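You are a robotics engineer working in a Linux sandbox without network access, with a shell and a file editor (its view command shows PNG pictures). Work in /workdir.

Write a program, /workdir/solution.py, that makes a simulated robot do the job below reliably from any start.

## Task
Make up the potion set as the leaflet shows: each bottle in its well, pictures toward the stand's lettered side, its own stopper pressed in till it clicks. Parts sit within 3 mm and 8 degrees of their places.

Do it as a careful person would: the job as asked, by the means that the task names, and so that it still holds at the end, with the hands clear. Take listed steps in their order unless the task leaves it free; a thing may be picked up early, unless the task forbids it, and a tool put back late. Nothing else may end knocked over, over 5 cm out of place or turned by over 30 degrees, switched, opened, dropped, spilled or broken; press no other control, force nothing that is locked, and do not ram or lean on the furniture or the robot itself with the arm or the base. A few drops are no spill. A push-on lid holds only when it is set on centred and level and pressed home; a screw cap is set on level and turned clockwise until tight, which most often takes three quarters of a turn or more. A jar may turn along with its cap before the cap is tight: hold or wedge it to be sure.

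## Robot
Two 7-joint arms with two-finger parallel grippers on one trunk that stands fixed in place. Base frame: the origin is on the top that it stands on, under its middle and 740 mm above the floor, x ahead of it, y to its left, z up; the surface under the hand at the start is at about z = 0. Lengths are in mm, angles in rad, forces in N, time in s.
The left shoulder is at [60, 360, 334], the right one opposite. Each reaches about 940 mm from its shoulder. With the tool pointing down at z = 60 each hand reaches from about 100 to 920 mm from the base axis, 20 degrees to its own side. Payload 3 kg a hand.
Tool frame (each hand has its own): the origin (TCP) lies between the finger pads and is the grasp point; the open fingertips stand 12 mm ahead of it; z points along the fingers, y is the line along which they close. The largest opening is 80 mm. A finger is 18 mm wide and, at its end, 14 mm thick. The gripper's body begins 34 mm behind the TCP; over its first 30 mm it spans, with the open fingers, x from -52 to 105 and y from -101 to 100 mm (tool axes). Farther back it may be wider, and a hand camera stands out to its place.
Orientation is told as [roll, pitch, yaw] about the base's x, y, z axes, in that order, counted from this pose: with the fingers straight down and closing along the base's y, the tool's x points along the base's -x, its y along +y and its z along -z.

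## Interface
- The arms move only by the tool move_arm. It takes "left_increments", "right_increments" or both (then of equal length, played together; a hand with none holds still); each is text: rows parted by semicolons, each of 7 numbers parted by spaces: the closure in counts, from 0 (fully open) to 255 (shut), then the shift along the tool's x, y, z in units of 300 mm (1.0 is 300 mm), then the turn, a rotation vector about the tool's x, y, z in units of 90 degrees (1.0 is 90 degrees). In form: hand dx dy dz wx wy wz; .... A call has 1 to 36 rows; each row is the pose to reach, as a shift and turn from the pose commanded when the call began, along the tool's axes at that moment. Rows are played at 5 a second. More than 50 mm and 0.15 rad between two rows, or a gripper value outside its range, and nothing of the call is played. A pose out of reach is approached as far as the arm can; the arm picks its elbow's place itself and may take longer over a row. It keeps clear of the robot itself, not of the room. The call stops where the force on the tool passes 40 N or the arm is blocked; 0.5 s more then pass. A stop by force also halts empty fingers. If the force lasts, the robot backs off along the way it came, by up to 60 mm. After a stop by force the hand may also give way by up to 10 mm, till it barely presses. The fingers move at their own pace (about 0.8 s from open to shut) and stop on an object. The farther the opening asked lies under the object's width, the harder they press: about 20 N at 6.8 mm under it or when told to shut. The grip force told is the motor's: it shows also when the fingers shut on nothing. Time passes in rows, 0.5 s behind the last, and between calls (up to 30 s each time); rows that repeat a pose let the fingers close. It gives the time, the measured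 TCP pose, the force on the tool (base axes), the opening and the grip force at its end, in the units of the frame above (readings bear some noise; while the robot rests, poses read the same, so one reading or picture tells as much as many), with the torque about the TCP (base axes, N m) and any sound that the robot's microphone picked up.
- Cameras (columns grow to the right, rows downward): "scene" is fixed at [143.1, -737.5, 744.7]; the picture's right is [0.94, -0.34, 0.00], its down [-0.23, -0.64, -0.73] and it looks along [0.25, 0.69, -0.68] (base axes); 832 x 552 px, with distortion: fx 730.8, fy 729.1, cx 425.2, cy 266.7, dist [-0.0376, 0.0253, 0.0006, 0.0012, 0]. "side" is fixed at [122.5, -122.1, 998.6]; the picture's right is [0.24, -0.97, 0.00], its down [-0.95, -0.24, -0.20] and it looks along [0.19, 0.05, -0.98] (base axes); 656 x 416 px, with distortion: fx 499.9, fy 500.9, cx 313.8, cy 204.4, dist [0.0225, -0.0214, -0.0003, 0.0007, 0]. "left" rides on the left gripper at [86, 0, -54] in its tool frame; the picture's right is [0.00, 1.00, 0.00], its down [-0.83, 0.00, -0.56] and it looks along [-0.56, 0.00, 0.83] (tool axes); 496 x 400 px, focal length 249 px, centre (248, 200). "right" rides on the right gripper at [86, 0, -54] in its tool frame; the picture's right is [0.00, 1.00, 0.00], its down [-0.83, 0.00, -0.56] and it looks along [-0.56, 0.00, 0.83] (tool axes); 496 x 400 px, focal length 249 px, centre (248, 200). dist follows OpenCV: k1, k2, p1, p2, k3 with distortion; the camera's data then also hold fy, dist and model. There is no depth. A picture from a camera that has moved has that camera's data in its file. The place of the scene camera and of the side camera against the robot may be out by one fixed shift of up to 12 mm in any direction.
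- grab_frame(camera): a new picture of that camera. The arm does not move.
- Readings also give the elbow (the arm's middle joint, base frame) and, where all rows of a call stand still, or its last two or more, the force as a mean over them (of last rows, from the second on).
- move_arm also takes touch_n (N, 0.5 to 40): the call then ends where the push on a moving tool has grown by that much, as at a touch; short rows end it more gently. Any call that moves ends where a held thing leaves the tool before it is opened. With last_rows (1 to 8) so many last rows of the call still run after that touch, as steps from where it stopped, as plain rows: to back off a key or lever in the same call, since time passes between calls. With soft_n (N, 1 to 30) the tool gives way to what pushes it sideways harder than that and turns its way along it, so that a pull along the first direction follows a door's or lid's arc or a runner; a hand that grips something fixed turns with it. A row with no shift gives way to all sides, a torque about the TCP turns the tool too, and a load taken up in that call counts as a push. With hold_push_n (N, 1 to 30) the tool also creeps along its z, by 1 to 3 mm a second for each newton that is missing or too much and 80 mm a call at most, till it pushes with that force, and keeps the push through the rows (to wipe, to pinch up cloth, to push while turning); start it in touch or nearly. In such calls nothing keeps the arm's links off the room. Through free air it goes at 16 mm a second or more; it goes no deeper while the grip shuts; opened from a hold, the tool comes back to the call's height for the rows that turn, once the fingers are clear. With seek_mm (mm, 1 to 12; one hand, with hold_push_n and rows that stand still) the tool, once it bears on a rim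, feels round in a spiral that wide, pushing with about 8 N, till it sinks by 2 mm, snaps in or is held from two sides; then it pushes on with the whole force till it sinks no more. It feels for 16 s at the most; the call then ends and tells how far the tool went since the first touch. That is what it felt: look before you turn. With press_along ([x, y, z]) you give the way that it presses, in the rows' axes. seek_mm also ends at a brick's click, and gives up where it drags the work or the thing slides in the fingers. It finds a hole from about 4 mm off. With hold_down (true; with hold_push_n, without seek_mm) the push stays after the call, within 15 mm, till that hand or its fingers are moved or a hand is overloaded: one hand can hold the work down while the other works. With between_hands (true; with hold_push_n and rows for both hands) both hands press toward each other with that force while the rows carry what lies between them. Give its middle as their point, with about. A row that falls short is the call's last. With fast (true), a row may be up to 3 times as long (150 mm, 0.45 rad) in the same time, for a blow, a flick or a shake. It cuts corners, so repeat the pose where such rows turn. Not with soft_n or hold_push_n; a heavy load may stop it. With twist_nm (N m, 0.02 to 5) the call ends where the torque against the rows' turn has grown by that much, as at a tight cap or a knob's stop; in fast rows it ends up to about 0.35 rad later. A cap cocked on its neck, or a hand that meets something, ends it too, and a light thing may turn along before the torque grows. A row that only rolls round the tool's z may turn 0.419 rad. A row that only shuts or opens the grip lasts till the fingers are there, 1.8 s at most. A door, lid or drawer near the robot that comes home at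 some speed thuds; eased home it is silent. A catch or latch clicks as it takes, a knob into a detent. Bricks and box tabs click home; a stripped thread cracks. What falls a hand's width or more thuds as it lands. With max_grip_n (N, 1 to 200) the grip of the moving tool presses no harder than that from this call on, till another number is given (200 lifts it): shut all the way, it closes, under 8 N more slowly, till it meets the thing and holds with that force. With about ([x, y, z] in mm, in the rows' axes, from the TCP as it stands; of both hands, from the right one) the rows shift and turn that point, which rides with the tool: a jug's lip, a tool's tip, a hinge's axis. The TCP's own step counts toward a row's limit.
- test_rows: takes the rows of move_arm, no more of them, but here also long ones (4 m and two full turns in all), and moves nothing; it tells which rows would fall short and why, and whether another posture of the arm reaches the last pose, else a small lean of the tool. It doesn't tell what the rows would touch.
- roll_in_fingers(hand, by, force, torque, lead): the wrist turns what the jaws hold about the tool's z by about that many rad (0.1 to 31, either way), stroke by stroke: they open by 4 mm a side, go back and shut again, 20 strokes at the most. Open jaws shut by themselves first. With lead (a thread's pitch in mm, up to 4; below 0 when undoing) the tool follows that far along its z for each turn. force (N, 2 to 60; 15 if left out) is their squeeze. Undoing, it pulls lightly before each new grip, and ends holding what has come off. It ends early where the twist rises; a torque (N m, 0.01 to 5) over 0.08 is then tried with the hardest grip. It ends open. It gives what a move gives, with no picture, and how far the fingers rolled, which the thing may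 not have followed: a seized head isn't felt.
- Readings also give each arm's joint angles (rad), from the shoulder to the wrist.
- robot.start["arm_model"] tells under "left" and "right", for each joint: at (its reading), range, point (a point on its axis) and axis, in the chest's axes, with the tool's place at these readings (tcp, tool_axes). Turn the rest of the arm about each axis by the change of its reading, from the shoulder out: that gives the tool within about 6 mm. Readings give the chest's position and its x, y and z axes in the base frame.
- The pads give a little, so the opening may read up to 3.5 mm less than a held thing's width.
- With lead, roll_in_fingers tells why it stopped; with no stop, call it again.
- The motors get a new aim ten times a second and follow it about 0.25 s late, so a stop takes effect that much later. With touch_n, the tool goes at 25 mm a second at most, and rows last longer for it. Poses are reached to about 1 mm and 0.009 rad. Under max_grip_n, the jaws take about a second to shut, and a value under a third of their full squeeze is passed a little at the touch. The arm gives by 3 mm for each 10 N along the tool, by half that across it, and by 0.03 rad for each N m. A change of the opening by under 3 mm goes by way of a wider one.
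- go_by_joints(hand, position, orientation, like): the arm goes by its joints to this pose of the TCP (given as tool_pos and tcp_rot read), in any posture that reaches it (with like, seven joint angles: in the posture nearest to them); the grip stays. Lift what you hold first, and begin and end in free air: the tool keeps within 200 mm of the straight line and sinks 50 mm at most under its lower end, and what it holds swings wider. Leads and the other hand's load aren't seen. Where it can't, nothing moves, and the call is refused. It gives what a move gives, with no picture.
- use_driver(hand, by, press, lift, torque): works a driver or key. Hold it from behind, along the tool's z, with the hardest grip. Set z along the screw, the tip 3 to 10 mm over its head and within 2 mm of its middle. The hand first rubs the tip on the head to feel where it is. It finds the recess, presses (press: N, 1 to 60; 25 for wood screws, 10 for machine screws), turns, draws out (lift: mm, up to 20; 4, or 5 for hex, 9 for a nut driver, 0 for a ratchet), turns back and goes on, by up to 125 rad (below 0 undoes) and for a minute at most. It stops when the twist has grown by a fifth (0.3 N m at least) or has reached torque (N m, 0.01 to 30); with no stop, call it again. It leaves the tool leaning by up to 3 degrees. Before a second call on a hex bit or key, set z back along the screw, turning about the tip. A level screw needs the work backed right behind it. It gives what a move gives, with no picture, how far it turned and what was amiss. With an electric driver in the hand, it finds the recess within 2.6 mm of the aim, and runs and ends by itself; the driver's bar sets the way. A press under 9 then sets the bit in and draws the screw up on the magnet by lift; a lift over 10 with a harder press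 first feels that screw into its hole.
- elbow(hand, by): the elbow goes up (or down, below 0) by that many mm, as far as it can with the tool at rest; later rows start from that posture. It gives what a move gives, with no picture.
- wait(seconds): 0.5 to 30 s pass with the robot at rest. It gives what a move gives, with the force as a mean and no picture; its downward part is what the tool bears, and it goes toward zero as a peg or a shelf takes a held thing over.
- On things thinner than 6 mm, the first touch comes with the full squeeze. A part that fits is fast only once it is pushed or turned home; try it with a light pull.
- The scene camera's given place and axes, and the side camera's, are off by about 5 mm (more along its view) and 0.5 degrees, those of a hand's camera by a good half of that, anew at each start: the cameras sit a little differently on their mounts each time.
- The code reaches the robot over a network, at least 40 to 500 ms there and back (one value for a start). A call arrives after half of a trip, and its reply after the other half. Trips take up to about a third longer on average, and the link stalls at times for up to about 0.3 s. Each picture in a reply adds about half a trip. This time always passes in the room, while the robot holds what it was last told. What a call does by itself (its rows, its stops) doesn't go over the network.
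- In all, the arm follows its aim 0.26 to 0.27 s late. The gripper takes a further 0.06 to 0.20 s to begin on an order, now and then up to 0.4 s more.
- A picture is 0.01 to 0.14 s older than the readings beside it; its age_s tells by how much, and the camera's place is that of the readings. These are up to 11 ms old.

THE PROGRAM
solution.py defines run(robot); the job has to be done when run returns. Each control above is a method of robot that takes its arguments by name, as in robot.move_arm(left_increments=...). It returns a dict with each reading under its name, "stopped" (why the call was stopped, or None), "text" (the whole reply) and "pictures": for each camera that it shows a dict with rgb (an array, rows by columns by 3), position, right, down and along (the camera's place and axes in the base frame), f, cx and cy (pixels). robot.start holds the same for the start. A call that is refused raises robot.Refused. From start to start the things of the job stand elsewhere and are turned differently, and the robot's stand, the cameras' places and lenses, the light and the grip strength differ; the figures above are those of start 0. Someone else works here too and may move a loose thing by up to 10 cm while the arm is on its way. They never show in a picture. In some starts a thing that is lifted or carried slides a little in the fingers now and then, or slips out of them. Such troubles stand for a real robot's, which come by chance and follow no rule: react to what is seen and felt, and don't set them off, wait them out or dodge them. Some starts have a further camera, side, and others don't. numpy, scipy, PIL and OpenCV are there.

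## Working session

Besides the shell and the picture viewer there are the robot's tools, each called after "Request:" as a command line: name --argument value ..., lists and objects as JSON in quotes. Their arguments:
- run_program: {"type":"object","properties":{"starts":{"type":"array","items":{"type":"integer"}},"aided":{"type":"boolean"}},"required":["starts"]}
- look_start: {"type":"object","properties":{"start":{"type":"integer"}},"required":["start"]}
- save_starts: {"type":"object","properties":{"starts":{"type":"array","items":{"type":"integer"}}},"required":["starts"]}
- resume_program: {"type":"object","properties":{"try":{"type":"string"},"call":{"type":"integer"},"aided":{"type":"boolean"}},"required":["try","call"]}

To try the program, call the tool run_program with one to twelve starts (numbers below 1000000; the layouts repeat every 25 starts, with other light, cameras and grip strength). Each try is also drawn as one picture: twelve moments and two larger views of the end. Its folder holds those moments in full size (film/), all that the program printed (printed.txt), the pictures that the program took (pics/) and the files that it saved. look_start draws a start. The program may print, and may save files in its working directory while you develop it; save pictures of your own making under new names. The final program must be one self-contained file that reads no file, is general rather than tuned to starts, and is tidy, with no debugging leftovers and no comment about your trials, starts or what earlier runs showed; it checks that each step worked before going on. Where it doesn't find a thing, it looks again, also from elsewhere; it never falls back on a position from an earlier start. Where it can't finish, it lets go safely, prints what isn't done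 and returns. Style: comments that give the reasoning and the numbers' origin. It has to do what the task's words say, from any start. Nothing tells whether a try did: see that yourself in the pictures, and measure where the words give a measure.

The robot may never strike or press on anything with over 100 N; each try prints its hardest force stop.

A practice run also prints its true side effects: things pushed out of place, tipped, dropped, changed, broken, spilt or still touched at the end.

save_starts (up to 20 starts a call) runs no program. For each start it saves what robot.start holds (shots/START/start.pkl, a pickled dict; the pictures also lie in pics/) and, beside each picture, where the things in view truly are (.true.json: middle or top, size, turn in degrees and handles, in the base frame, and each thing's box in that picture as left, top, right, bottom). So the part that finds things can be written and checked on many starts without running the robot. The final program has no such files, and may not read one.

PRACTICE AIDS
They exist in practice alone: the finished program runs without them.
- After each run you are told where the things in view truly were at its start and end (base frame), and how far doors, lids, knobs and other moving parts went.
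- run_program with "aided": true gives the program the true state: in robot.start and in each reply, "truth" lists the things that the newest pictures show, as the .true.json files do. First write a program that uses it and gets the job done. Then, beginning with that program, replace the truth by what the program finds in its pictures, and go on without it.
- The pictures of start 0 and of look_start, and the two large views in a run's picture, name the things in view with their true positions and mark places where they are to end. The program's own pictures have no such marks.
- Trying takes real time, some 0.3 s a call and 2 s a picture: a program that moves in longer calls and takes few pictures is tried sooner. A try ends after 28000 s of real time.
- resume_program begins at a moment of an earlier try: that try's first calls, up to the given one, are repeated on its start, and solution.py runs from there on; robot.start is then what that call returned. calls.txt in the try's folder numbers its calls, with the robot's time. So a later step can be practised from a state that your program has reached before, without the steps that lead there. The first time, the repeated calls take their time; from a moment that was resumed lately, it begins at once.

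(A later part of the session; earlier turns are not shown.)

```bash
cd /workdir && cat src/e_arm.py src/f_plan.py
```

```text
# ------------------------------------------------------------------ the arms

class Setback(Exception):
    """A step did not go as it should; the job looks again and carries on."""


def tool_pose(position, yaw=0.0, pitch=0.0, roll=0.0):
    """Pitch above 0 raises the camera's side of the hand; at yaw 0 the camera looks along +x."""
    return frame(Rotation.from_euler('xyz', [roll, pitch, yaw]).as_matrix() * [-1, 1, -1], position)


def raised(pose, by):
    return shift(0, 0, by) @ pose


def hand_boxes(opening):
    """The hand as boxes in the tool frame: (least corner, greatest corner).  The first two are the fingertips."""
    inner = opening / 2
    fingers = [[(-half, inner, front), (half, inner + thick, back)]
               for half, thick, front, back in ((9, 14, -6, 12), (10, 20, -14, -6), (10.5, 26, -34, -14))]
    mirrored = [[(a[0], -b[1], a[2]), (b[0], -a[1], b[2])] for a, b in fingers]
    return np.array([box for pair in zip(fingers, mirrored) for box in pair] + [
        [(-22, -101, -105), (22, 101, -34)],   # body
        [(-7, 40, -120), (7, 107, -68)],       # its cable
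        [(-52, -18, -80), (-20, 18, -40)],     # the block behind it
        [(70, -16, -80), (106, 16, -42)],      # camera
        [(20, -16, -100), (100, 16, -68)],     # its strut
        [(-42, -90, -144), (42, -20, -106)],   # the last link's handle
        [(-48, -32, -250), (48, 32, -95)],     # the last link, as two crossed boxes
        [(-32, -48, -250), (32, 48, -95)]], float)


def balls(points, radius):
    """Obstacles are rows of x, y, z and a radius."""
    return np.c_[points, np.full(len(points), radius)]


def rod(a, b, radius):
    return balls(np.linspace(a, b, 2 + int(2 * length(np.subtract(b, a)) / radius)), radius)


def hand_clearance(poses, opening, obstacles, first_box=0):
    """For each tool pose, the least gap between the hand and the obstacles or the table (counted up to 40 mm)."""
    poses, boxes = np.asarray(poses), hand_boxes(opening)
    middles, halves = boxes.mean(1), (boxes[:, 1] - boxes[:, 0]) / 2
    lowest = apply_each(poses, middles)[..., 2] - np.abs(poses[:, 2, :3]) @ halves.T
    # The table's height is known well, so the fingertips may come closer to it than to anything else.
    gaps = np.minimum(np.minimum(4 * lowest[:, :2].min(1), lowest[:, 2:].min(1)), 40)
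    places, radii = obstacles[:, :3].T.copy(), obstacles[:, 3]
    within = np.add.outer([130, 162, 171], radii)  # 40 mm round all the boxes
    for i, pose in enumerate(poses):
        local = pose[:3, :3].T @ (places - pose[:3, 3:])
        near = np.all(np.abs(local - [[18], [0], [-119]]) < within, 0)
        if near.any():
            beyond = np.abs(local[:, None, near] - middles.T[:, first_box:, None]) - halves.T[:, first_box:, None]
            distance = np.sqrt((np.maximum(beyond, 0) ** 2).sum(0)) + np.minimum(beyond.max(0), 0)
            gaps[i] = min(gaps[i], (distance - radii[near]).min())
    return gaps


# The post between the arms: its foot, its neck, its bracket and its slanting pole.
POST = np.vstack([balls(np.c_[CIRCLE * 39, np.full(len(CIRCLE), z)], 16) for z in (10, 30)]
                 + [rod((0, 0, 40), (0, 0, 75), 42), balls(lattice(np.arange(-110, 62, 19), [-15, 0, 15], [97]), 15),
                    rod((0, 0, 110), (-100, 0, 530), 30)])


class Arm:
    """One arm with its gripper and camera.  It moves along given poses; planning is the job's."""

    def __init__(self, robot, side):
        self.robot, self.side, self.reading = robot, side, robot.start
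        self.sign = 1 if side == 'left' else -1
        model = robot.start['arm_model'][side]
        chest = frame(np.array(robot.start['chest axes']).T, robot.start['chest position'])
        self.zero, self.limits = np.array(model['at']), np.array(model['range'])
        self.points, self.axes = apply(chest, model['point']), np.array(model['axis']) @ chest[:3, :3].T
        self.zero_tool = chest @ frame(np.array(model['tool_axes']).T, model['tcp'])
        self.camera = Camera()
        self.order = 80.0     # the opening last asked for; 0 grips
        self.clicked = False  # set by the sound of a stopper going home
        # High enough for the other arm to work underneath, and over the table: beside it there may be a wall or a lamp.
        self.park = tool_pose((300, 420 * self.sign, 570), -0.8 * self.sign)
        self.hub = tool_pose((360, 110 * self.sign, 240), -0.7 * self.sign)

    # ---- readings

    def ask(self, control, **arguments):
        """A sound is told in one reply only, so every call goes through here."""
        try:
            reply = getattr(self.robot, control)(**arguments)
        except self.robot.Refused as refusal:
            raise Setback(f'the robot refused {control}: {refusal}') from refusal
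        self.clicked |= any(word in str(reply.get('heard')) for word in ('snap', 'click'))
        return reply

    @property
    def pose(self):
        roll, pitch, yaw = self.reading[self.side + '_tcp_rot']
        return tool_pose(self.reading[self.side + '_tool_pos'], yaw, pitch, roll)

    @property
    def opening(self):
        return self.reading[self.side + '_gripper_width']

    @property
    def push(self):
        """How hard the tool presses down."""
        return self.reading[self.side + '_wrist_force'][2]

    def look(self):
        picture = self.ask('grab_frame', camera=self.side)['pictures'][self.side]
        return View(self.camera, picture, self.opening)

    # ---- kinematics

    def fold(self, pose):
        """A pose as radius and azimuth about the shoulder, height, wrist turn, pitch and roll.

        The wrist turn is the yaw less the azimuth; the last joint gives it 164
        degrees either way from a middle 45 degrees inward.  A straight line in
        these numbers keeps off both the arm's own base and that joint's ends.
        """
        offset = pose[:2, 3] - self.points[0, :2]
        roll, pitch, yaw = Rotation.from_matrix(pose[:3, :3] * [-1, 1, -1]).as_euler('xyz')
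        middle = -self.sign * TURN / 8
        return np.array([length(offset), heading(offset), pose[2, 3],
                         middle + wrap(yaw - heading(offset) - middle), pitch, roll])

    def unfold(self, numbers):
        radius, azimuth, z, wrist, pitch, roll = numbers
        x, y = self.points[0, :2] + radius * np.array([np.cos(azimuth), np.sin(azimuth)])
        return tool_pose((x, y, z), azimuth + wrist, pitch, roll)

    def forward(self, joints):
        """For rows of joint angles: the tool's axes and place, and a point and the axis of each joint."""
        turn, move = np.tile(np.eye(3), (len(joints), 1, 1)), np.zeros((len(joints), 3))
        points, axes = [], []
        for point, axis, angles in zip(self.points, self.axes, (joints - self.zero).T):
            points.append(turn @ point + move)
            axes.append(turn @ axis)
            turn = turn @ Rotation.from_rotvec(np.outer(angles, axis)).as_matrix()
            move = points[-1] - turn @ point
        return (turn @ self.zero_tool[:3, :3], turn @ self.zero_tool[:3, 3] + move,
                np.stack(points, 1), np.stack(axes, 1))

    def solve(self, poses):
        """Joint angles for these poses, elbow up, and how far each set stays from the joints' ends (rad)."""
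        change = np.array([self.fold(pose) for pose in poses]) - self.fold(self.zero_tool)
        joints = np.tile(self.zero, (len(poses), 1))
        joints[:, 0] += change[:, 1] * np.sign(self.axes[0, 2])
        joints[:, 6] += change[:, 3] * np.sign(self.axes[6, 2])
        for _ in range(24):
            turn, tip, points, axes = self.forward(joints)
            miss = np.c_[(poses[:, :3, 3] - tip) / 300,
                         Rotation.from_matrix(poses[:, :3, :3] @ turn.transpose(0, 2, 1)).as_rotvec()]
            slopes = np.concatenate([np.cross(axes, tip[:, None] - points) / 300, axes], 2)
            step = (slopes @ np.linalg.solve(slopes.transpose(0, 2, 1) @ slopes + 0.003 * np.eye(6), miss[..., None]))[..., 0]
            joints += step / np.maximum(1, np.abs(step).max(1, keepdims=True) / 0.25)
        spare = np.minimum(joints - self.limits[:, 0], self.limits[:, 1] - joints)
        spare[:, 3] = np.minimum(spare[:, 3], joints[:, 3] - 0.65)  # the elbow is straight at 0.47
        return joints, np.where(length(miss) < 0.01, spare.min(1), -1)

    def links(self, joints):
        """Balls round the forearm and the wrist, for rows of joint angles."""
        _, _, points, _ = self.forward(joints)
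        elbow, wrist, last = points[:, 3], points[:, 5], points[:, 6]
        middles = np.stack([elbow + (wrist - elbow) * share for share in (0, 0.3, 0.55, 0.8, 1)] + [last], 1)
        return np.concatenate([middles, np.broadcast_to([[75], [70], [65], [75], [75], [60]], (len(joints), 6, 1))], 2)

    def base(self):
        """The column, the housing behind it and the edges of the foot plate."""
        x, y, z = self.points[0]
        rear = [rod((x - 95, y + side * aside, height), (x - 22, y + side * aside, height), radius)
                for side in (-1, 1) for aside, height, radius in ((32, 50, 52), (82, 3, 18))]
        return np.vstack([rod((x, y, 0), (x, y, 50), 75), rod((x, y, 50), (x, y, z), 66), *rear])

    def parked_body(self):
        """The parked arm as the other one sees it; the last ball holds the hand with its camera."""
        joints = self.solve(self.park[None])[0]
        _, tip, points, axes = self.forward(joints)
        shoulder, across = points[0, 1], 70 * axes[0, 1]
        return np.vstack([self.base(), rod(shoulder - across, shoulder + across, 55), rod(shoulder, points[0, 3], 55),
                          balls(self.links(joints)[0, :, :3], 55), balls(tip + 80 * UP, 130)])

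    # ---- moving

    def rows(self, start, poses):
        counts, turn, rows = round(255 * (1 - self.order / 80)), np.zeros(3), []
        for pose in poses:
            short = turn_between(start, pose)  # past half a turn, the way round has to stay the same
            turn = min(short, short - TURN * unit(short), key=lambda way: length(way - turn))
            step = np.r_[(inverse(start) @ pose)[:3, 3] / 300, turn / (TURN / 4)]
            rows.append(f'{counts} ' + ' '.join(f'{value:.6f}' for value in step))
        return {self.side + '_increments': '; '.join(rows)}

    def reached(self, poses):
        """How many of these poses in a row the robot's own check lets the tool pass through."""
        try:
            short = re.search(r'fall short: row (\d+)', self.ask('test_rows', **self.rows(self.pose, poses))['text'])
        except Setback:
            return 0
        return int(short[1]) - 1 if short else len(poses)

    def is_at(self, pose):
        return length(self.pose[:3, 3] - pose[:3, 3]) < 6 and length(turn_between(self.pose, pose)) < 0.04

    def play(self, poses, start=None, **options):
        """Go through these poses, 0.2 s each.  Gives why the robot stopped, or None.

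        Rows count from the commanded pose, which friction keeps a few mm from
        the true one; counting them from the measured pose takes that offset out.
        """
        start = self.pose if start is None else start
        for first in range(0, len(poses), 36):
            batch = poses[first:first + 36]
            self.reading = self.ask('move_arm', **self.rows(start, batch), **options)
            if self.reading['stopped']:
                return self.reading['stopped']
            start = batch[-1]
        return None

    def slide(self, goal, step=15.0, start=None, **options):
        """A straight move in steps of at most so many mm."""
        start = self.pose if start is None else start
        move = np.r_[(inverse(start) @ goal)[:3, 3], turn_between(start, goal)]
        count = 1 + int(max(length(move[:3]) / step, length(move[3:]) / 0.1))
        return self.play([start @ nudge(move * k / count) for k in range(1, count + 1)], start, **options)

    def rise(self, by, step, **options):
        return self.slide(raised(self.pose, by), step, **options)

    @property
    def twisted(self):
        """The robot picks the elbow's place, and over many moves it winds the upper arm toward its stops."""
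        return abs(self.reading[self.side + '_joint angles'][2]) > 1.2

    def swing(self, pose):
        """Go by the joints to a pose in free air, into the posture with the elbow on top."""
        roll, pitch, yaw = Rotation.from_matrix(pose[:3, :3] * [-1, 1, -1]).as_euler('xyz')
        with suppress(Setback):
            self.reading = self.ask('go_by_joints', hand=self.side, position=pose[:3, 3].tolist(),
                                    orientation=[roll, pitch, yaw], like=self.solve(pose[None])[0][0].tolist())

    def set_opening(self, opening):
        self.order = float(np.clip(opening, 0, 80))
        self.play([self.pose] * 2)

    def sweep(self, start, goal, step):
        """Poses from start to goal round the shoulder, easing in and out; step is the longest in mm."""
        a, b = self.fold(start), self.fold(goal)
        way = length(np.array([b[0] - a[0], (b[1] - a[1]) * max(a[0], b[0]), b[2] - a[2]]))
        angle = length(np.array([b[1] - a[1] + b[3] - a[3], b[4] - a[4], b[5] - a[5]]))
        rows = max(way / step, angle / (0.0033 * step))
        count = int(np.ceil(rows)) + 2 if rows > 0.01 else 0
        speeds = np.minimum(np.minimum(np.arange(count) + 1, count - np.arange(count)), 3)
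        return [self.unfold(a + (b - a) * share) for share in np.cumsum(speeds) / max(speeds.sum(), 1)]


# ------------------------------------------------------------------ planning

FINGER_GAP = 5.0  # room on each side of a part when the fingers go round it


@dataclass(eq=False)
class Grasp:
    tool: np.ndarray  # in the part's frame
    width: float
    height: float     # where on the part's axis the pads close
    cost: float


def clears_hand(kind, tool):
    """Whether the part stays off the hand's body, which is all boxes from the seventh on."""
    return hand_clearance([raised(tool, 500)], 80, balls(kind.skin + 500 * UP, 0), 6)[0] > 4


@lru_cache(maxsize=None)
def grasps_of(kind):
    """All ways to take a part: the pads close across its axis, and the hand may lean about the line between them.

    The fingertips stand 12 mm ahead of the TCP, so the TCP is held back from the axis where the table is near.
    """
    anyhow = np.arange(24) * TURN / 24
    if kind.is_bottle:
        # The faces guide a bottle best.  The lip is for when they can't be got
        # at, and the edges between them for when it lies on one of them.
        edges = {'orange': rad(range(0, 360, 60)), 'red': rad([0, 180])}.get(kind.colour, ())
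        holds = [(41, 4, kind.flats or anyhow, 0), (68, 3, anyhow, 4), (41, 4, edges, 5)]
    elif kind.colour == 'cyan':  # the crystal tapers, so it is held by its collar
        holds = [(14, 8, anyhow, 0), (14, 4, anyhow, 0.5)]
    else:
        holds = [(kind.mark, back, anyhow, cost) for back, cost in ((-1, 0), (4, 0.5), (7, 2))]
    grasps = []
    for height, back, directions, cost in holds:
        near = kind.corners if not kind.is_bottle or height < 50 else kind.pieces[2].corners
        for lean in range(-110, 111, 10):
            tools = [tool_pose((0, 0, height), direction - TURN / 4, rad(lean)) @ shift(0, 0, -back)
                     for direction in directions]
            if tools and clears_hand(kind, tools[0]):
                # A camera that is raised sees less of the part's foot.
                grasps += [Grasp(tool, round(np.ptp(near @ tool[:3, 1])), height,
                                 cost + (lean / (22 if lean > 0 else 30)) ** 2) for tool in tools]
    return grasps


def skew_grasps(kind, pose):
    """Ways to take a fallen part at any angle to its axis, which do for getting it out of a tight place."""
    middle, grasps = apply(pose, [0, 0, kind.mark]), []
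    for yaw, pitch in lattice(np.arange(24) * TURN / 24, rad(np.arange(-30, 51, 10))):
        # The fingertips' lowest edge stays 3 mm above the table.
        back = max(3, 12 + (3 + 9 * abs(np.sin(pitch)) - middle[2]) / np.cos(pitch))
        tool = inverse(pose) @ tool_pose(middle, yaw, pitch) @ shift(0, 0, -back)
        x, y, _ = apply(inverse(tool), kind.skin).T
        y = y[np.abs(x) < 14]
        tool = tool @ shift(0, (y.min() + y.max()) / 2, 0)
        if np.ptp(y) < 64 and clears_hand(kind, tool):
            skew = np.arcsin(min(1, abs(tool[2, 1])))
            grasps.append(Grasp(tool, 8 * np.ceil(np.ptp(y) / 8), kind.mark, 10 + 5 * skew + (pitch / 0.5) ** 2))
    return grasps


def discomfort(arm, poses, opening, obstacles, least=2.0):
    """A cost for each tool pose that grows near obstacles and the joints' ends; infinite where it can't be."""
    cost = np.full(len(poses), np.inf)
    index = np.flatnonzero((poses[:, 2, 2] < -0.25) & (np.abs(poses[:, 2, 1]) < 0.2))  # fingers down and level
    if len(index):
        joints, spare = arm.solve(poses[index])
        # By swinging its elbow the robot gets a little past the ends that this model sees.
        index, joints, spare = (values[spare > -0.08] for values in (index, joints, spare))
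    if len(index):
        links = link_clearance(arm, joints, obstacles)
        gaps = np.minimum(hand_clearance(poses[index], opening, obstacles), links)
        # The robot's own check may object to links that come within 50 mm of the post or the other arm.
        crowding = 3 * ramp(gaps, least + 12, least) ** 2 + 0.5 * ramp(gaps, 40, 0) + 2.5 * ramp(links, 55, 5)
        strain = 3 * ramp(spare, 0.4, 0.06) ** 2 + 6 * ramp(spare, 0.06, -0.08)
        cost[index] = np.where(gaps > least, crowding + strain, np.inf)
    return cost


def link_clearance(arm, joints, obstacles):
    links = arm.links(joints)
    gaps = links[..., 2] - links[..., 3]
    for radius in np.unique(obstacles[:, 3]):
        distance = cKDTree(obstacles[obstacles[:, 3] == radius, :3]).query(links[..., :3], distance_upper_bound=250)[0]
        gaps = np.minimum(gaps, distance - radius - links[..., 3])
    return gaps.min(1)


def hidden(poses, point):
    """For each tool pose, from 0 to 1: how far the post hides this point from the camera."""
    eyes = (poses @ HAND_CAMERA)[:, None, :3, 3]
    ways = point - eyes
    along = np.clip(((POST[:, :3] - eyes) * ways).sum(2) / length(ways) ** 2, 0, 1)
    return ramp((length(eyes + along[..., None] * ways - POST[:, :3]) - POST[:, 3]).min(1), 15, -5)


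def routes(arm, start, goal, opening, obstacles, load=None, leeway=2.5):
    """Clear ways from start to goal, the plainest first: straight up, round the shoulder, straight down.

    load is the held part's skin in the tool frame.  It is carried low, so that
    it has not far to fall; an empty hand passes above the tallest part (115 mm).
    """
    step = 44 if load is None else 34
    tree = cKDTree(obstacles[obstacles[:, 3] < 15, :3])  # the things on the table, without the robot's own parts
    known = {}

    def room(poses):
        gaps = hand_clearance(poses, opening, obstacles)
        if load is None:
            return gaps
        skins = apply_each(poses, load)
        posts = length(skins[:, ::4, None] - POST[:, :3]) - POST[:, 3]
        return np.min([gaps, tree.query(skins, distance_upper_bound=40)[0].min(1), skins[..., 2].min(1) - 5,
                       posts.min((1, 2)) + 5], 0)

    # Near its ends a way need not be freer than they are, less the leeway.
    ends = np.array([start, goal])
    at_ends, for_links = room(ends) - leeway, min(0, link_clearance(arm, arm.solve(ends)[0], obstacles).min() - leeway)

    def is_clear(a, b):
        key = np.round([a, b], 3).tobytes()
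        if key not in known:
            poses = np.array(arm.sweep(a, b, 20) + [b])
            needed = np.minimum(13, (at_ends + 0.25 * length(poses[:, None, :2, 3] - ends[:, :2, 3])).min(1))
            known[key] = (np.all(room(poses) >= needed)
                          and link_clearance(arm, arm.solve(poses[::-2])[0], obstacles).min() >= for_links)
        return known[key]

    def exits(pose, z):
        """Straight up to this height; or, out of a tight place, toward the hub after, while or before rising."""
        aside = shift(*70 * unit((arm.hub - pose)[:3, 3] * [1, 1, 0])) @ pose
        above, beside, level = (raised(p, max(0, z - p[2, 3]))
                                for p in (pose, aside, arm.unfold(arm.fold(aside) * [1, 1, 1, 1, 0, 0])))
        return [[above], [above, beside], [level], [aside, beside]]

    lowest = max(min(start[2, 3], goal[2, 3]), 150 if load is None else 0)
    plans = [(0, 0)] + [pair for way in (1, 2, 3) for pair in ((way, 0), (0, way), (way, way))]
    for (out, back), by_hub in product(plans, (False, True)):
        for z in lowest + np.array([0, 20, 40, 65, 95, 135, 190, 260]):
            first, last = [start] + exits(start, z)[out], exits(goal, z)[back][::-1] + [goal]
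            corners = first + by_hub * [raised(arm.hub, z - arm.hub[2, 3])] + last
            if all(is_clear(a, b) for part in (first, last, corners) for a, b in zip(part, part[1:])):
                # The arm follows 0.26 s late and cuts corners, so each leg eases to a halt.
                yield [pose for a, b in zip(corners, corners[1:]) for pose in arm.sweep(a, b, step)] + [goal]
                break


def thinned(poses, most=30):
    """Fewer poses of the same way, for the robot's own check."""
    return [poses[i] for i in np.unique(np.linspace(0, len(poses) - 1, min(most, 2 + len(poses) // 3)).astype(int))]


def viewpoints(point, distances=(190, 250), elevations=(42, 55, 70)):
    """Tool poses from which the camera has this point clear of the fingers."""
    poses = []
    for distance, elevation, azimuth, aside in lattice(distances, rad(elevations), np.arange(24) * TURN / 24,
                                                       rad([-25, 0, 25])):
        eye = point + distance * np.array([np.cos(azimuth) * np.cos(elevation), np.sin(azimuth) * np.cos(elevation),
                                           np.sin(elevation)])
        # With the fingers straight down the camera looks 56 degrees below level.
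        pose = tool_pose(eye, azimuth + np.pi + aside, elevation - rad(56 + 7))
        poses.append(pose @ shift(*-HAND_CAMERA[:3, 3]))
    return np.array(poses)
```

```bash
cd /workdir && cat src/g_table.py src/g_zchoose.py; cat wrap.py; cat st.py
```

```text
# ------------------------------------------------- what is known of the table

STAND_SKIN = lattice(np.linspace(-114, 114, 30), np.linspace(-30, 30, 9), [STAND_TOP - 1])


def least_likeness(kind):
    """The likeness that tells a part from its look-alikes; the white eyeball stands out least from the table."""
    return 0.25 if kind.colour == 'white' else 0.36


def middle_of(kind, pose):
    return apply(pose, [0, 0, kind.height / 2])


class Table:
    """Where everything was last seen."""

    def __init__(self):
        self.stand = None
        self.at = {}         # each part's pose
        self.sure = set()    # the loose parts whose pose is beyond doubt
        self.shown = {}      # the pictures of each part since it last moved
        self.seated = set()  # the parts that are in their places
        self.leaflets, self.clutter = [], np.zeros((0, 3))

    def home(self, kind):
        """The part's place in the finished set."""
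        if kind.is_bottle:
            return self.stand @ WELLS[BOTTLES.index(kind)]
        return self.at[PARTNER[kind]] @ SEAT

    def loose(self):
        return [kind for kind in KINDS if kind in self.at and kind not in self.seated]

    def ahead(self, kind):
        """The table as it will be when this part's turn comes."""
        later = copy(self)
        later.at, later.seated = dict(self.at), set(self.seated)
        for earlier in KINDS[:KINDS.index(kind)]:
            if earlier not in later.seated:
                later.at[earlier] = later.home(earlier)
                later.seated.add(earlier)
        return later

    def move_stand(self, stand):
        """Take a new measure of the stand; what is seated goes along."""
        for kind in self.seated:
            self.at[kind] = stand @ inverse(self.stand) @ self.at[kind]
        self.stand = stand

    def shape(self, kind):
        return SUNK[kind] if kind in self.seated else kind

    def bodies(self, *without):
        return [body for kind, pose in self.at.items() if kind not in without
                for body in bodies_of(self.shape(kind), pose)]

    def things(self, *without):
        rows = [balls(leaflet_points(self.leaflets), 8), balls(self.clutter, 2)]
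        rows += [balls(apply(pose, kind.skin), 1) for kind, pose in self.at.items() if kind not in without]
        return np.vstack(rows + ([] if self.stand is None else [balls(apply(self.stand, STAND_SKIN), 1)]))

    def follow_stand(self, views, hiders=()):
        """Measure the stand again by its gold lines.  Gives whether they are there, or None if too few show."""
        stand, agree, visible = fit_stand(views, self.stand, hiders=self.bodies() + list(hiders))
        if agree > max(8, 0.45 * visible):
            self.move_stand(stand)
            return True
        return False if visible > 12 and agree < 0.25 * visible else None

    def shows(self, kind, views):
        """Whether these pictures show a seated bottle where it should be."""
        masks = [view.free(in_front(view, self.bodies(kind), self.at[kind][:3, 3])) for view in views]
        return likeness(views, masks, SUNK[kind], self.at[kind]) > 0.5 * least_likeness(kind)

    def take_stand(self, views):
        """Find the stand, first where it was.  Once bottles hide its gold lines, they vouch for it instead."""
        if self.stand is not None and self.follow_stand(views):
            return True
        stand = find_stand(views)
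        if stand is not None:
            self.move_stand(stand)
        return stand is not None or any(self.shows(kind, views) for kind in self.seated if kind.is_bottle)

    def take_parts(self, views):
        """Find every loose part anew.  The bottles go first: they are large, and share the stoppers' colours."""
        for top, under in PARTNER.items():
            if under in self.seated and top not in self.seated and not self.shows(under, views):
                self.seated.remove(under)
        self.at = {kind: self.at[kind] for kind in self.seated}
        for kind in KINDS:
            if kind not in self.seated:
                self.search(kind, views)
                if kind in self.at and tilt_of(self.at[kind]) > 0.1:
                    self.sure.discard(kind)  # how a fallen part lies shows only from close by

    def search(self, kind, views, near=None):
        """Take the best match for a part, if there is any; a poor one still tells where to look."""
        pose, score = search_part(views, kind, self.bodies(kind), near,
                                  lambda places: before_leaflets(self.leaflets, places), self.at.get(kind))
        if near is not None:
            # With more freedom a fit always gets a little better, so it has to be clearly better.
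            propped, propped_score = search_propped(views, kind, self.bodies(kind), near)
            if propped_score > 1.15 * score:
                pose, score = propped, propped_score
        if kind.is_bottle:
            sunk_pose, sunk_score = search_well(views, kind, self.bodies(kind), self.home(kind))
            if sunk_score > 0.9 * score:
                pose, score = sunk_pose, sunk_score
        self.at.pop(kind, None)
        self.sure.discard(kind)
        if score > 0.4 * least_likeness(kind):
            self.at[kind], self.shown[kind] = pose, list(views)
        if score > least_likeness(kind):
            self.sure.add(kind)

    def matches(self, kind, view, pose, support):
        """A good half of the outline is proof enough; in the hand's shadow the colours may be too dark to tell."""
        mask = view.free(in_front(view, self.bodies(kind), pose[:3, 3]))
        return support > 0.55 or (support > 0.2 and likeness([view], [mask], self.shape(kind), pose)
                                  > 0.5 * least_likeness(kind))

    def follow(self, kind, view):
        """Measure a part again from close by.  Gives whether it is still where it was."""
        pose, support = refit([view], self.shape(kind), self.at[kind], self.bodies(kind))
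        if not self.matches(kind, view, pose, support):
            return False
        self.at[kind] = pose
        self.shown[kind].append(view)
        return True

    def sits(self, kind, view):
        """Whether the picture shows a seated bottle upright and at its full depth."""
        about = frame(origin=self.at[kind][:3, 3])
        pose, support = fit_part([view], SUNK[kind], self.at[kind], (0.4, 0.4, 3, 0.01, 0.01, 1e-6), about,
                                 (4, 2, 1), self.bodies(kind))
        return self.matches(kind, view, pose, support) and pose[2, 3] - self.at[kind][2, 3] < 3

    def label(self, kind):
        """The turn that brings a bottle's picture to -y (None while in doubt), and each turn with its odds."""
        turns, evidence, seen = label_evidence(self.shown[kind], kind, self.at[kind], self.bodies(kind))
        best = evidence.argmax()
        sure = evidence[best] > 0.4 * seen[best] and seen[best] > (0.4 if kind.flats else 0.9)
        # A picture that is on none of the other sides is on this one.
        sure |= bool(kind.flats) and np.sort(evidence)[-2] < -0.4 and evidence[best] > -0.05
        return turns[best] if sure else None, turns, np.exp(3 * np.clip(evidence, -1, 1))

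    def free_spots(self, kind):
        """Three places in the middle of the table, in easy reach of both arms, that are far from everything."""
        places, spots = lattice(np.arange(210, 451, 10), np.arange(-240, 141, 10)), []
        room = cKDTree(self.things(kind)[:, :2]).query(places)[0]
        worth = np.minimum(room, 100) - 0.03 * length(places - self.at[kind][:2, 3])
        for _ in range(3):
            spots.append(places[worth.argmax()])
            worth[length(places - spots[-1]) < 70] = -np.inf
        return spots


# ----------------------------------------------------------- choosing a move

HOVER = 55.0  # the open fingers wait this far above a grasp, which is clear of the part's top
LIFT = 20.0   # a part is first raised this far, straight up
YAWS = np.arange(12) * TURN / 12


def depth_of(kind):
    """How deep a part goes into its well or neck."""
    return WELL_DEPTH if kind.is_bottle else PLUG_LENGTH


@dataclass(eq=False)
class Move:
    """One arm takes a part by one grasp and brings it to a goal."""
    cost: float
    arm: Arm
    grasp: Grasp
    goal: np.ndarray
    final: bool = False

    @property
    def opening(self):
        return self.grasp.width + 2 * FINGER_GAP

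    def entry(self, kind):
        """How far above its goal the carried part comes to a halt."""
        return 14 + self.final * depth_of(kind)


class Planner:
    """Weighs the ways to move one part, on the table as it is now.  obstacles has those of each arm."""

    def __init__(self, kind, table, obstacles):
        self.kind, self.table, self.obstacles = kind, table, obstacles
        self.pose = table.at[kind]
        self.known = {}  # many grasps and goals share their tool poses

    def effort(self, arm, poses, opening):
        """The cost of taking or giving in these poses; the way up from there may lead past a shoulder."""
        keys = [(arm, opening, row.tobytes()) for row in np.int32(np.round(poses[:, :3] * [50, 50, 50, 1]))]
        new = {key: pose for key, pose in zip(keys, poses) if key not in self.known}
        if new:
            poses, obstacles = np.array(list(new.values())), self.obstacles[arm]
            cost = discomfort(arm, poses, opening, obstacles)
            above = raised(poses[np.isfinite(cost)], HOVER + 40)
            cost[np.isfinite(cost)] += np.minimum(0.5 * discomfort(arm, above, opening, obstacles), 12)
            self.known.update(zip(new, cost))
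        return np.array([self.known[key] for key in keys])

    def moves(self, pose, goals, choice, final=False):
        """The ways to bring the part from this pose to one of the goals, by one of these grasps."""
        moves = []
        for arm, width in product(self.obstacles, {grasp.width for grasp in choice}):
            grasps = [grasp for grasp in choice if grasp.width == width]
            tools, opening = np.array([grasp.tool for grasp in grasps]), width + 2 * FINGER_GAP
            taking = self.effort(arm, pose @ tools, opening) + [grasp.cost for grasp in grasps]
            index = np.flatnonzero(np.isfinite(taking))
            if len(index):
                taking[index] += 10 * hidden(raised(pose, HOVER) @ tools[index], middle_of(self.kind, pose))
                ends = np.concatenate([goal @ tools[index] for goal in goals])
                costs = taking[index] + self.effort(arm, ends, opening).reshape(len(goals), -1)
                # A short turn of the wrist under load is the safer one.
                costs += [[0.3 * length(turn_between(pose, goal))] for goal in goals]
                moves += [Move(costs[g, i], arm, grasps[index[i]], goals[g], final)
                          for g, i in np.argwhere(np.isfinite(costs))]
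        return moves

    def relays(self, spot, goals):
        """Moves to a free spot, where the part stands or lies as it does now, each with the cost of going on."""
        kind, pose, grasps = self.kind, self.pose, grasps_of(self.kind)
        tilt = 0 if tilt_of(pose) < 0.5 else min(kind.rests, key=lambda rest: abs(rest - tilt_of(pose)))
        roll = np.arctan2(pose[2, 1], -pose[2, 0]) if tilt else 0
        rests = [resting(kind, tilt, yaw, roll, spot) for yaw in YAWS]
        onward = {id(rest): min([move.cost for move in self.moves(rest, goals[::1 + len(goals) // 13], grasps)] + [40])
                  for rest in rests}
        return [replace(move, cost=move.cost + 3 + onward[id(move.goal)])
                for move in self.moves(pose, rests, grasps + (skew_grasps(kind, pose) if tilt else []))]

    def prices(self, moves, at_work, failures):
        """The moves' costs, raised for a change of arms and for tool poses like those that have failed."""
        arms = np.array([move.arm.sign for move in moves])
        tools = np.array([move.grasp.tool for move in moves])
        ends = np.stack([self.pose @ tools, np.array([move.goal for move in moves]) @ tools], 1)
        prices = [move.cost for move in moves] + 1.5 * (arms != at_work.sign)
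        for arm, failed in failures:
            unlike = (((ends - failed)[..., :3, :] / [0.6, 0.6, 0.6, 40]) ** 2).sum((2, 3))  # 1 at 25 degrees or 40 mm
            prices += (arms == arm.sign) * (0.2 + 6 * np.exp(-unlike).sum(1))
        return prices

    def choices(self, ready, at_work, failures):
        """Moves to try, the most promising first; failures may grow meanwhile.

        They lead to the part's place if it is ready for that, else to a free
        spot; where those are hard or have failed, there are ways round.
        """
        kind, fallen = self.kind, tilt_of(self.pose) > 0.5
        spots, home = self.table.free_spots(kind), self.table.ahead(kind).home(kind)
        if not kind.is_bottle:
            goals = [home @ spin('z', turn) for turn in np.arange(0, TURN, rad(30 if kind.turns else 15))]
        elif ready:
            goals = [home]
        else:
            goals = [resting(kind, 0, yaw, 0, spot) for spot in spots for yaw in YAWS]
            spots = spots if fallen else []
        moves = self.moves(self.pose, goals, grasps_of(kind), ready) if ready or kind.is_bottle else []
        easy = 16 if fallen else 11  # standing a part up takes a grasp that leans far, and costs more in any case
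        for _ in range(30):
            while spots and (not moves or self.prices(moves, at_work, failures).min() > easy):
                moves, easy = moves + self.relays(spots.pop(0), goals), 45
            if moves:
                yield moves.pop(self.prices(moves, at_work, failures).argmin())

    def carry(self, move):
        """A clear way from just above the part's place to just above its goal, with 2 mm to spare, or None."""
        tool = move.grasp.tool
        start, goal = raised(self.pose @ tool, LIFT), raised(move.goal @ tool, move.entry(self.kind))
        load = apply(inverse(tool), self.kind.skin)
        return next(routes(move.arm, start, goal, move.grasp.width, self.obstacles[move.arm], load, 0.5), None)


# ===== development wrapper (not part of the final program) =====
import pickle, time, traceback, sys
np.set_printoptions(precision=2, suppress=True, linewidth=220)
_LOG, _TRACE = [], []
def _t(*a): _TRACE.append('[%d] ' % len(_LOG) + ' '.join(str(x) for x in a))
def _p(P): return '%s yaw %.1f tilt %.1f' % (P[:3, 3], np.degrees(heading(P[:, 0])), np.degrees(tilt_of(P))) if P is not None else None
class _Rec:
    def __init__(s, r): s.r, s.start, s.Refused = r, r.start, r.Refused
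    def __getattr__(s, name):
        def call(**kw):
            try: rep = getattr(s.r, name)(**kw)
            except s.Refused as e:
                _LOG.append((name, kw, str(e))); _t('REFUSED', name, e); raise
            keep = dict(rep)
            keep['pictures'] = {c: dict(p, rgb=cv2.imencode('.png', np.asarray(p['rgb']))[1]) for c, p in rep.get('pictures', {}).items()}
            _LOG.append((name, kw, keep))
            if name == 'move_arm':
                h = [k for k in kw if 'incr' in k][0].split('_')[0]
                extra = [l for l in rep['text'].split('\n') if not l.startswith(('left_', 'right_', 'chest', 't:')) and 'joints allow' not in l]
                _t('  move', h, kw[h + '_increments'].count(';') + 1, {k: v for k, v in kw.items() if 'incr' not in k}, 't', rep['t'], rep[h + '_tool_pos'], rep[h + '_tcp_rot'], 'F', rep[h + '_wrist_force'], 'w', rep[h + '_gripper_width'], rep[h + '_grip_force'], 'elb', round(rep[h + '_elbow'][2]), 'j3', rep[h + '_joint angles'][2], extra or '')
            elif name == 'go_by_joints': _t('  joints', np.array(kw['like']), rep[kw['hand'] + '_joint angles'], 't', rep['t'], rep['stopped'])
            elif name == 'test_rows' and 'fall short' in rep['text']: _t('  test', rep['text'][:300].replace('\n', ' '))
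            return rep
        return call
def _spy(owner, name, show):
    old = owner[name] if isinstance(owner, dict) else getattr(owner, name)
    def new(*a, **k):
        r = old(*a, **k); m = show(r, *a, **k)
        if m: _t(name, m)
        return r
    owner.__setitem__(name, new) if isinstance(owner, dict) else setattr(owner, name, new)
def _enter(owner, name):
    old = getattr(owner, name)
    def new(s, *a, **k):
        _t('>>', name, *[getattr(x, 'name', getattr(x, 'side', '')) for x in a]); return old(s, *a, **k)
    setattr(owner, name, new)
_G = globals()
_spy(_G, 'fit_stand', lambda r, v, *a, **k: '%d views %s agree %d of %d' % (len(v), _p(r[0]), r[1], r[2]) if sys._getframe(2).f_code.co_name not in ('find_stand', '<listcomp>') else None)
_spy(_G, 'search_part', lambda r, v, kind, *a, **k: '%s %s score %.2f' % (kind.name, _p(r[0]), r[1]))
_spy(_G, 'search_propped', lambda r, v, kind, *a, **k: '%s %s score %.2f' % (kind.name, _p(r[0]), r[1]))
_spy(_G, 'search_well', lambda r, v, kind, *a, **k: '%s %s score %.2f' % (kind.name, _p(r[0]), r[1]) if r[1] > 0.1 else None)
_spy(_G, 'fit_part', lambda r, v, kind, *a, **k: '%s %s%s support %.2f' % (kind.name, 'HELD ' if k.get('held') else '', _p(r[0]), r[1]) if len(v) < 2 else None)
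_spy(_G, 'likeness', lambda r, v, *a: '%.2f' % r if sys._getframe(2).f_code.co_name not in ('search_part', '<genexpr>', '<listcomp>', 'best_of', 'climb') else None)
_spy(_G, 'label_evidence', lambda r, v, kind, *a: '%s best %.0f ev %.2f seen %.2f %s' % (kind.name, np.degrees(r[0][r[1].argmax()]), r[1].max(), r[2][r[1].argmax()], (r[1], r[2]) if kind.flats else ''))
_spy(Job, 'approach', lambda r, s, kind, *a: '%s %s cost %.1f final %s width %s height %s lean %.0f goal %s' % (kind.name, r.arm.side, r.cost, r.final, r.grasp.width, r.grasp.height, np.degrees(np.arcsin(r.grasp.tool[2, 0])), _p(r.goal)))
def _true(job, view):
    for t in _LOG[-1][2].get('truth') or []:
        n = t['name'].split()
        if n[0] == job.load.name.split()[0] and n[-1] == job.load.name.split()[-1]:
            mid = apply(view.tool @ job.held, [0, 0, job.load.height / 2])
            return 'TRUE-belief mid(base) %s %s' % (np.array(t['centre']) - mid, {k: v for k, v in t.items() if k in ('yaw', 'tilt')})
    return ''
_spy(Job, 'in_hand', lambda r, s, view, *a: 'belief %s %s' % (_p(s.held), _true(s, view)))
_spy(Job, 'inspect', lambda r, s, kind: '%s %s off %.1f' % (kind.name, _p(s.table.at[kind]), np.degrees(length(turn_between(s.table.at[kind], s.table.stand)))))
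_spy(Arm, 'slide', lambda r, s, goal, *a, **k: 'to %s miss %s' % (goal[:3, 3], (s.pose[:3, 3] - goal[:3, 3])))
_spy(Arm, 'look', lambda r, s: '%s tool %s cam-reading %s' % (s.side, r.tool[:3, 3], r.tool[:3, 3] - s.pose[:3, 3]))
for _n in ('survey', 'calibrate', 'find_label', 'take', 'place', 'find', 'back_off', 'inspect', 'set_down', 'press', 'insert'):
    if hasattr(Job, _n): _enter(Job, _n)
_oinit = Setback.__init__
def _sinit(s, *a): _oinit(s, *a); _t('SETBACK', *a)
Setback.__init__ = _sinit
_STATES = {}
_olook = Arm.look
def _look(s):
    v = _olook(s); v.call = len(_LOG); return v
Arm.look = _look
_obring = Job.bring
def _bring(job, kind, *a, **kw):
    tb = job.table
    _STATES[len(_LOG)] = dict(stand=tb.stand, at={k.name: p for k, p in tb.at.items()}, sure=[k.name for k in tb.sure], seated=[k.name for k in tb.seated], leaflets=tb.leaflets, clutter=tb.clutter,
        cams={a.side: (a.camera.mount, a.camera.grey, a.camera.calibrated) for a in job.arms}, arm=job.arm.side, shown={k.name: [v.call for v in vs] for k, vs in tb.shown.items()})
    _t('== bring', kind.name, kw)
    return _obring(job, kind, *a, **kw)
Job.bring = _bring
def _resume(robot):
    import glob
    name, call = open('/workdir/resume.txt').read().split(); call = int(call)
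    d = glob.glob('/workdir/runs/%s*' % name)[0]
    start, log = pickle.load(open(d + '/log.pkl', 'rb')); st = pickle.load(open(d + '/states.pkl', 'rb'))[call]
    _LOG.extend(log[:call]); now = robot.start; robot.start = dict(start, **now)
    job = Job(robot); tb = job.table; K = {k.name: k for k in KINDS}; A = {a.side: a for a in job.arms}
    for h, (m, g, c) in st['cams'].items():
        A[h].camera.mount, A[h].camera.grey, A[h].camera.calibrated = m, g, c; A[h].order = min(80, A[h].opening + 0.4)
    def view(n):
        h = log[n - 1][1]['camera']; p = log[n - 1][2]['pictures'][h]
        w = [l[2][h + '_gripper_width'] for l in log[:n] if l[0] == 'move_arm' and not isinstance(l[2], str)][-1]
        v = View(A[h].camera, dict(p, rgb=cv2.imdecode(p['rgb'], 1)), w); v.call = n; return v
    V = {n: view(n) for n in set(sum(st['shown'].values(), []))}
    tb.stand, tb.leaflets, tb.clutter = st['stand'], st['leaflets'], st['clutter']
    tb.at = {K[n]: p for n, p in st['at'].items()}; tb.sure = {K[n] for n in st['sure']}; tb.seated = {K[n] for n in st['seated']}
    tb.shown = {K[n]: [V[c] for c in cs] for n, cs in st['shown'].items()}; job.arm = A[st['arm']]
    job.lost = False
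    job.finish()
_run = run
def run(robot):
    t0 = time.time()
    rec = _Rec(robot)
    try: (_resume if robot.start['t'] > 1 else _run)(rec)
    except Exception: print(traceback.format_exc()[-300:]); _t(traceback.format_exc())
    start = dict(rec.start, pictures={}); pickle.dump(_STATES, open('states.pkl', 'wb'))
    pickle.dump((start, _LOG), open('log.pkl', 'wb')); open('trace.txt', 'w').write('\n'.join(_TRACE) + '\n')
    print('calls', len(_LOG), 'real %.0f s' % (time.time() - t0))
"""state(run, call) -> table (saved state at or before that call), view(n)"""
exec(open('/workdir/replay.py').read())
class Run:
    def __init__(s,name):
        s.dir=glob.glob(f'/workdir/runs/{name}*')[0]; s.start,s.log=pickle.load(open(s.dir+'/log.pkl','rb')); s.states=pickle.load(open(s.dir+'/states.pkl','rb'))
        st=s.states[max(s.states)]; s.cams={h:Camera(*c) for h,c in st['cams'].items()}
    def view(s,n):
        h=s.log[n-1][1]['camera']; p=s.log[n-1][2]['pictures'][h]
        w=([l[2][h+'_gripper_width'] for l in s.log[:n] if l[0]=='move_arm' and not isinstance(l[2],str)] or [80])[-1]
        v=View(s.cams[h],dict(p,rgb=cv2.imdecode(p['rgb'],1)),w); v.call=n; return v
    def frames(s,a=1,b=None): return [n for n in range(a,min(b or 9999,len(s.log))+1) if s.log[n-1][0]=='grab_frame']
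    def truth(s,n,kind,exact=False):
        for l in s.log[(n-1 if exact else 0):n][::-1]:
            for t in (l[2].get('truth') or [] if not isinstance(l[2],str) else []):
                if (kind_of(t['name']) is kind) if kind!='stand' else 'stand' in t['name']: return t
    def job(s,n):
        c=max(k for k in s.states if k<=n); st=s.states[c]
        class R: pass
        r=R(); r.start=dict(s.start); r.Refused=KeyError
        job=Job(r); tb=job.table; K={k.name:k for k in KINDS}
        for a in job.arms:
            a.camera=s.cams[a.side]; a.reading=[l[2] for l in s.log[:c] if l[0] in('move_arm','go_by_joints') and not isinstance(l[2],str)][-1]
        tb.stand,tb.leaflets,tb.clutter=st['stand'],st['leaflets'],st['clutter']
        tb.at={K[k]:p for k,p in st['at'].items()}; tb.sure={K[k] for k in st['sure']}; tb.seated={K[k] for k in st['seated']}
        job.arm=[a for a in job.arms if a.side==st['arm']][0]; job.call=c
        return job
def crop(v,point,half_mm=35,size=200,layer=None):
    c=v.project(np.array([point]))[0]; half=half_mm*v.focal/v.depth(np.array(point)); k=size/2/half
    M=np.array([[k,0,size/2-k*c[0]],[0,k,size/2-k*c[1]]])
    src=v.raw[:,:,::-1].copy() if layer is None else np.uint8(np.dstack([v.layer(layer)*255]*3))
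    im=cv2.warpAffine(src,M,(size,size),flags=cv2.INTER_CUBIC); cv2.putText(im,str(v.call),(2,12),0,.45,(0,255,255),1); return im
def sheet(ims,cols,name='v/a.png'):
    ims=list(ims); ims+=[ims[0]*0]*(-len(ims)%cols); cv2.imwrite('/workdir/'+name,np.vstack([np.hstack(ims[i:i+cols]) for i in range(0,len(ims),cols)]))
```

```bash
cd /workdir && cat tr.sh inhand.sh; ./inhand.sh 023_start5 | head -80
```

```text
#!/bin/bash
# tr.sh RUN FROM TO [grep pattern]: compact trace
f=$(ls -d /workdir/runs/$1*)/trace.txt
awk -v a=${2:-0} -v b=${3:-99999} '{n=substr($1,2)+0; if ($1 ~ /^\[[0-9]+\]$/) c=n; if (c>=a && c<=b) print}' $f | grep -v '] look \|] slide ' | sed -e 's/the force on the tool changed by as much as was asked.*got/TOUCH/; s/ elb [0-9]* j3 [-0-9.]*//; s/  */ /g; s/{.touch_n.: 4.0}/T/' | grep -E "${4:-.}" | cut -c1-${W:-200}
#!/bin/bash
for d in /workdir/runs/$1*; do echo ${d##*/}; grep -E 'HELD|in_hand|>> (insert|set_down)' $d/trace.txt | awk '/>> /{k=2;next} k>0{printf "%s ", $0; k--; if(k==0) print ""}' | sed -e 's/fit_part //; s/ bottle HELD//; s/ stopper HELD//; s/\] in_hand belief/]/; s/TRUE-belief mid(base)/T-b/; s/yaw [-0-9.]* //g; s/  */ /g; s/support/s/; s/.yaw.: [-0-9.]*, .tilt.://' ; done
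023_start5
[96] six-sided [13.28 0.29 43.85] tilt 161.7 s 0.93 [96] [14.08 -0. 43.12] tilt 160.0 T-b [ 0.22 0.58 -0.23] { 1} 
[125] round [-0.25 -0.09 45.74] tilt 179.6 s 0.67 [125] [-0.25 -0.09 45.74] tilt 179.6 T-b [-0.27 1.2 -0.22] { 0} 
[131] round [ 0.03 -0.5 47.83] tilt 179.6 s 0.61 [131] [ 0.03 -0.5 47.83] tilt 179.6 T-b [ 0.28 0.77 -0.29] { 0} 
[204] round [-0.94 0.45 46.17] tilt 178.3 s 0.83 [204] [-0.24 0. 45.07] tilt 180.0 T-b [0.77 0.25 0.16] { 0} 
[235] oval [ 0.48 -0.06 43.28] tilt 178.6 s 0.77 [235] [-0.93 0. 44.57] tilt 180.0 T-b [0.17 0.69 0.17] { 0} 
[249] oval [ 5.03 -0.42 44.49] tilt 170.6 s 0.93 [249] [ 5.12 0.16 43.58] tilt 170.9 T-b [ 1.2 0.47 -0.58] { 1} 
[380] oval [ 6.96 0.11 44.7 ] tilt 170.7 s 0.76 [380] [ 7.29 0. 44.93] tilt 170.0 T-b [ 0.93 -0.09 -0.06] { 0} 
[413] square [12.06 0.11 45.52] tilt 163.2 s 0.65 [413] [13.66 -0. 42.29] tilt 160.0 T-b [ 0.71 0.05 -28.05] { 2} 
[440] square [20.28 -0.38 52.92] tilt 159.5 s 0.44 [440] [18.07 0.13 55.98] tilt 158.3 T-b [ 4.4 0.21 -14.48] { 4} 
[509] square [-6.87 -0.36 44.17] tilt 170.6 s 0.68 [509] [-6.64 0. 43.9 ] tilt 170.0 T-b [-0.09 0.89 -0.41] { 0} 
[538] crystal [ 2.63 0.01 21.68] tilt 169.0 s 0.92 [538] [ 2.57 0. 21.94] tilt 170.0 T-b [-0. 0.86 0.51] { 0} 
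[566] toadstool [ 4.72 -1.26 32.85] tilt 171.2 s 0.79 [566] [ 4.72 -1.26 32.85] tilt 171.2 T-b [ 0.14 0.33 -0.67] { 3} 
[590] eyeball [-5.77 -0.05 33.25] tilt 169.7 s 0.82 [590] [-4.93 0. 32.7 ] tilt 170.0 T-b [ 0.6 0.46 -0.6 ] { 0} 
[614] pumpkin [ 7.01 0.08 28.74] tilt 164.7 s 0.78 [614] [ 8.98 -0. 27.72] tilt 160.0 T-b [ 0.38 0.29 -0.29] { 2} 
```

```bash
cd /workdir && W=230 ./tr.sh 023_start5 222 247 'bring|approach|SETB|in_hand|fit_stand|move|HELD'
```

```text
[222] move left 28 {} t 368.4 [286.4, -355.0, 100.9] [0.004, -0.002, -2.644] F [1.3, 0.3, 0.1] w 35.3 0.1 
[222] approach oval bottle left cost 2.2 final True width 25 height 41 lean 0 goal [ 289.65 -127.39 4. ] yaw -71.4 tilt 0.0
[224] move left 3 T t 370.1 [286.0, -353.3, 90.9] [-0.002, 0.002, -2.714] F [0.1, -0.2, -0.6] w 35.3 0.0 
[226] move left 8 T t 372.9 [285.0, -354.9, 60.2] [-0.002, 0.002, -2.714] F [0.2, 0.3, -1.1] w 35.3 0.1 
[228] move left 4 T t 374.8 [286.3, -354.6, 44.3] [-0.002, 0.002, -2.732] F [-0.3, 0.0, -0.6] w 35.3 0.2 
[230] move left 2 {} t 376.6 [286.3, -354.5, 44.4] [-0.002, 0.002, -2.732] F [-0.3, 0.4, 0.3] w 24.9 20.8 
[231] move left 3 {} t 377.9 [286.5, -354.3, 64.8] [-0.002, 0.002, -2.732] F [-0.2, 0.0, -0.4] w 24.9 21.5 
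[234] move left 23 {} t 384.1 [290.0, -126.3, 77.9] [-0.007, -0.002, -1.249] F [-0.3, -0.1, 0.7] w 24.9 21.0 
[235] fit_part oval bottle HELD [ 0.48 -0.06 43.28] yaw 179.4 tilt 178.6 support 0.77
[235] in_hand belief [-0.93 0. 44.57] yaw 180.0 tilt 180.0 TRUE-belief mid(base) [0.17 0.69 0.17] {'yaw': -69.0, 'tilt': 0}
[235] fit_stand 1 views [ 281.99 -102.39 0. ] yaw -72.0 tilt 0.0 agree 7 of 25
[236] move left 2 T t 385.8 [288.8, -125.8, 72.9] [0.007, 0.0, -1.25] F [0.2, 0.4, 0.4] w 24.9 21.1 
[237] fit_part oval bottle HELD [-2.85 0.25 38.06] yaw -179.9 tilt 176.3 support 0.51
[237] in_hand belief [-2.85 0.25 38.06] yaw -179.9 tilt 176.3 TRUE-belief mid(base) [-0.03 0.5 -6.14] {'yaw': -69.0, 'tilt': 0}
[237] fit_stand 1 views [ 282. -102.6 0. ] yaw -72.8 tilt 0.0 agree 8 of 20
[238] move left 3 T t 388.1 [290.1, -127.4, 63.7] [-0.002, 0.063, -1.241] F [-0.4, -0.2, -0.2] w 24.9 20.9 ["stopped in row 3 (left hand): TOUCH"]
[239] move left 18 T t 389.4 [290.1, -127.6, 63.6] [-0.002, 0.063, -1.241] F [0.5, -0.7, 0.4] w 24.9 21.0 ["stopped in row 3 (left hand): TOUCH"]
[240] move left 2 {'hold_push_n': 10, 'seek_mm': 3, 'press_along': [-0.06295833376952303, 0.0019960309818851454, 0.9980141602548956]} t 396.2 [292.5, -126.0, 54.5] [0.001, 0.065, -1.243] F [-0.7, 0.0, 1.4] w 24.9 20.9 ['the left t
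[241] move left 12 T t 397.6 [292.6, -126.0, 54.5] [0.002, 0.063, -1.243] F [-0.6, 0.3, 0.8] w 24.9 20.9 ["stopped in row 3 (left hand): TOUCH"]
[242] move left 4 {} t 399.1 [292.5, -125.7, 70.1] [0.002, 0.061, -1.241] F [-0.3, 0.3, -3.3] w 24.9 21.2 
[243] fit_part oval bottle HELD [ 4. 0.08 40.44] yaw -179.9 tilt 172.8 support 0.69
[243] in_hand belief [ 4. 0.08 40.44] yaw -179.9 tilt 172.8 TRUE-belief mid(base) [-0.3 1.37 -3.51] {'yaw': -69.0, 'tilt': 12}
[243] fit_stand 1 views [281.34 -94.32 0. ] yaw -69.9 tilt 0.0 agree 6 of 20
[244] move left 2 T t 400.8 [289.9, -125.8, 70.4] [0.0, -0.119, -1.248] F [-0.2, 0.8, -1.2] w 24.9 21.2 
[245] fit_part oval bottle HELD [ 5.12 0.16 43.58] yaw -179.8 tilt 170.9 support 0.54
[245] in_hand belief [ 5.12 0.16 43.58] yaw -179.8 tilt 170.9 TRUE-belief mid(base) [ 0.09 0.37 -0.12] {'yaw': -70.0, 'tilt': 1}
[245] fit_stand 1 views [282.29 -96.6 0. ] yaw -71.4 tilt 0.0 agree 4 of 17
[245] SETBACK the stand is not where it was
```

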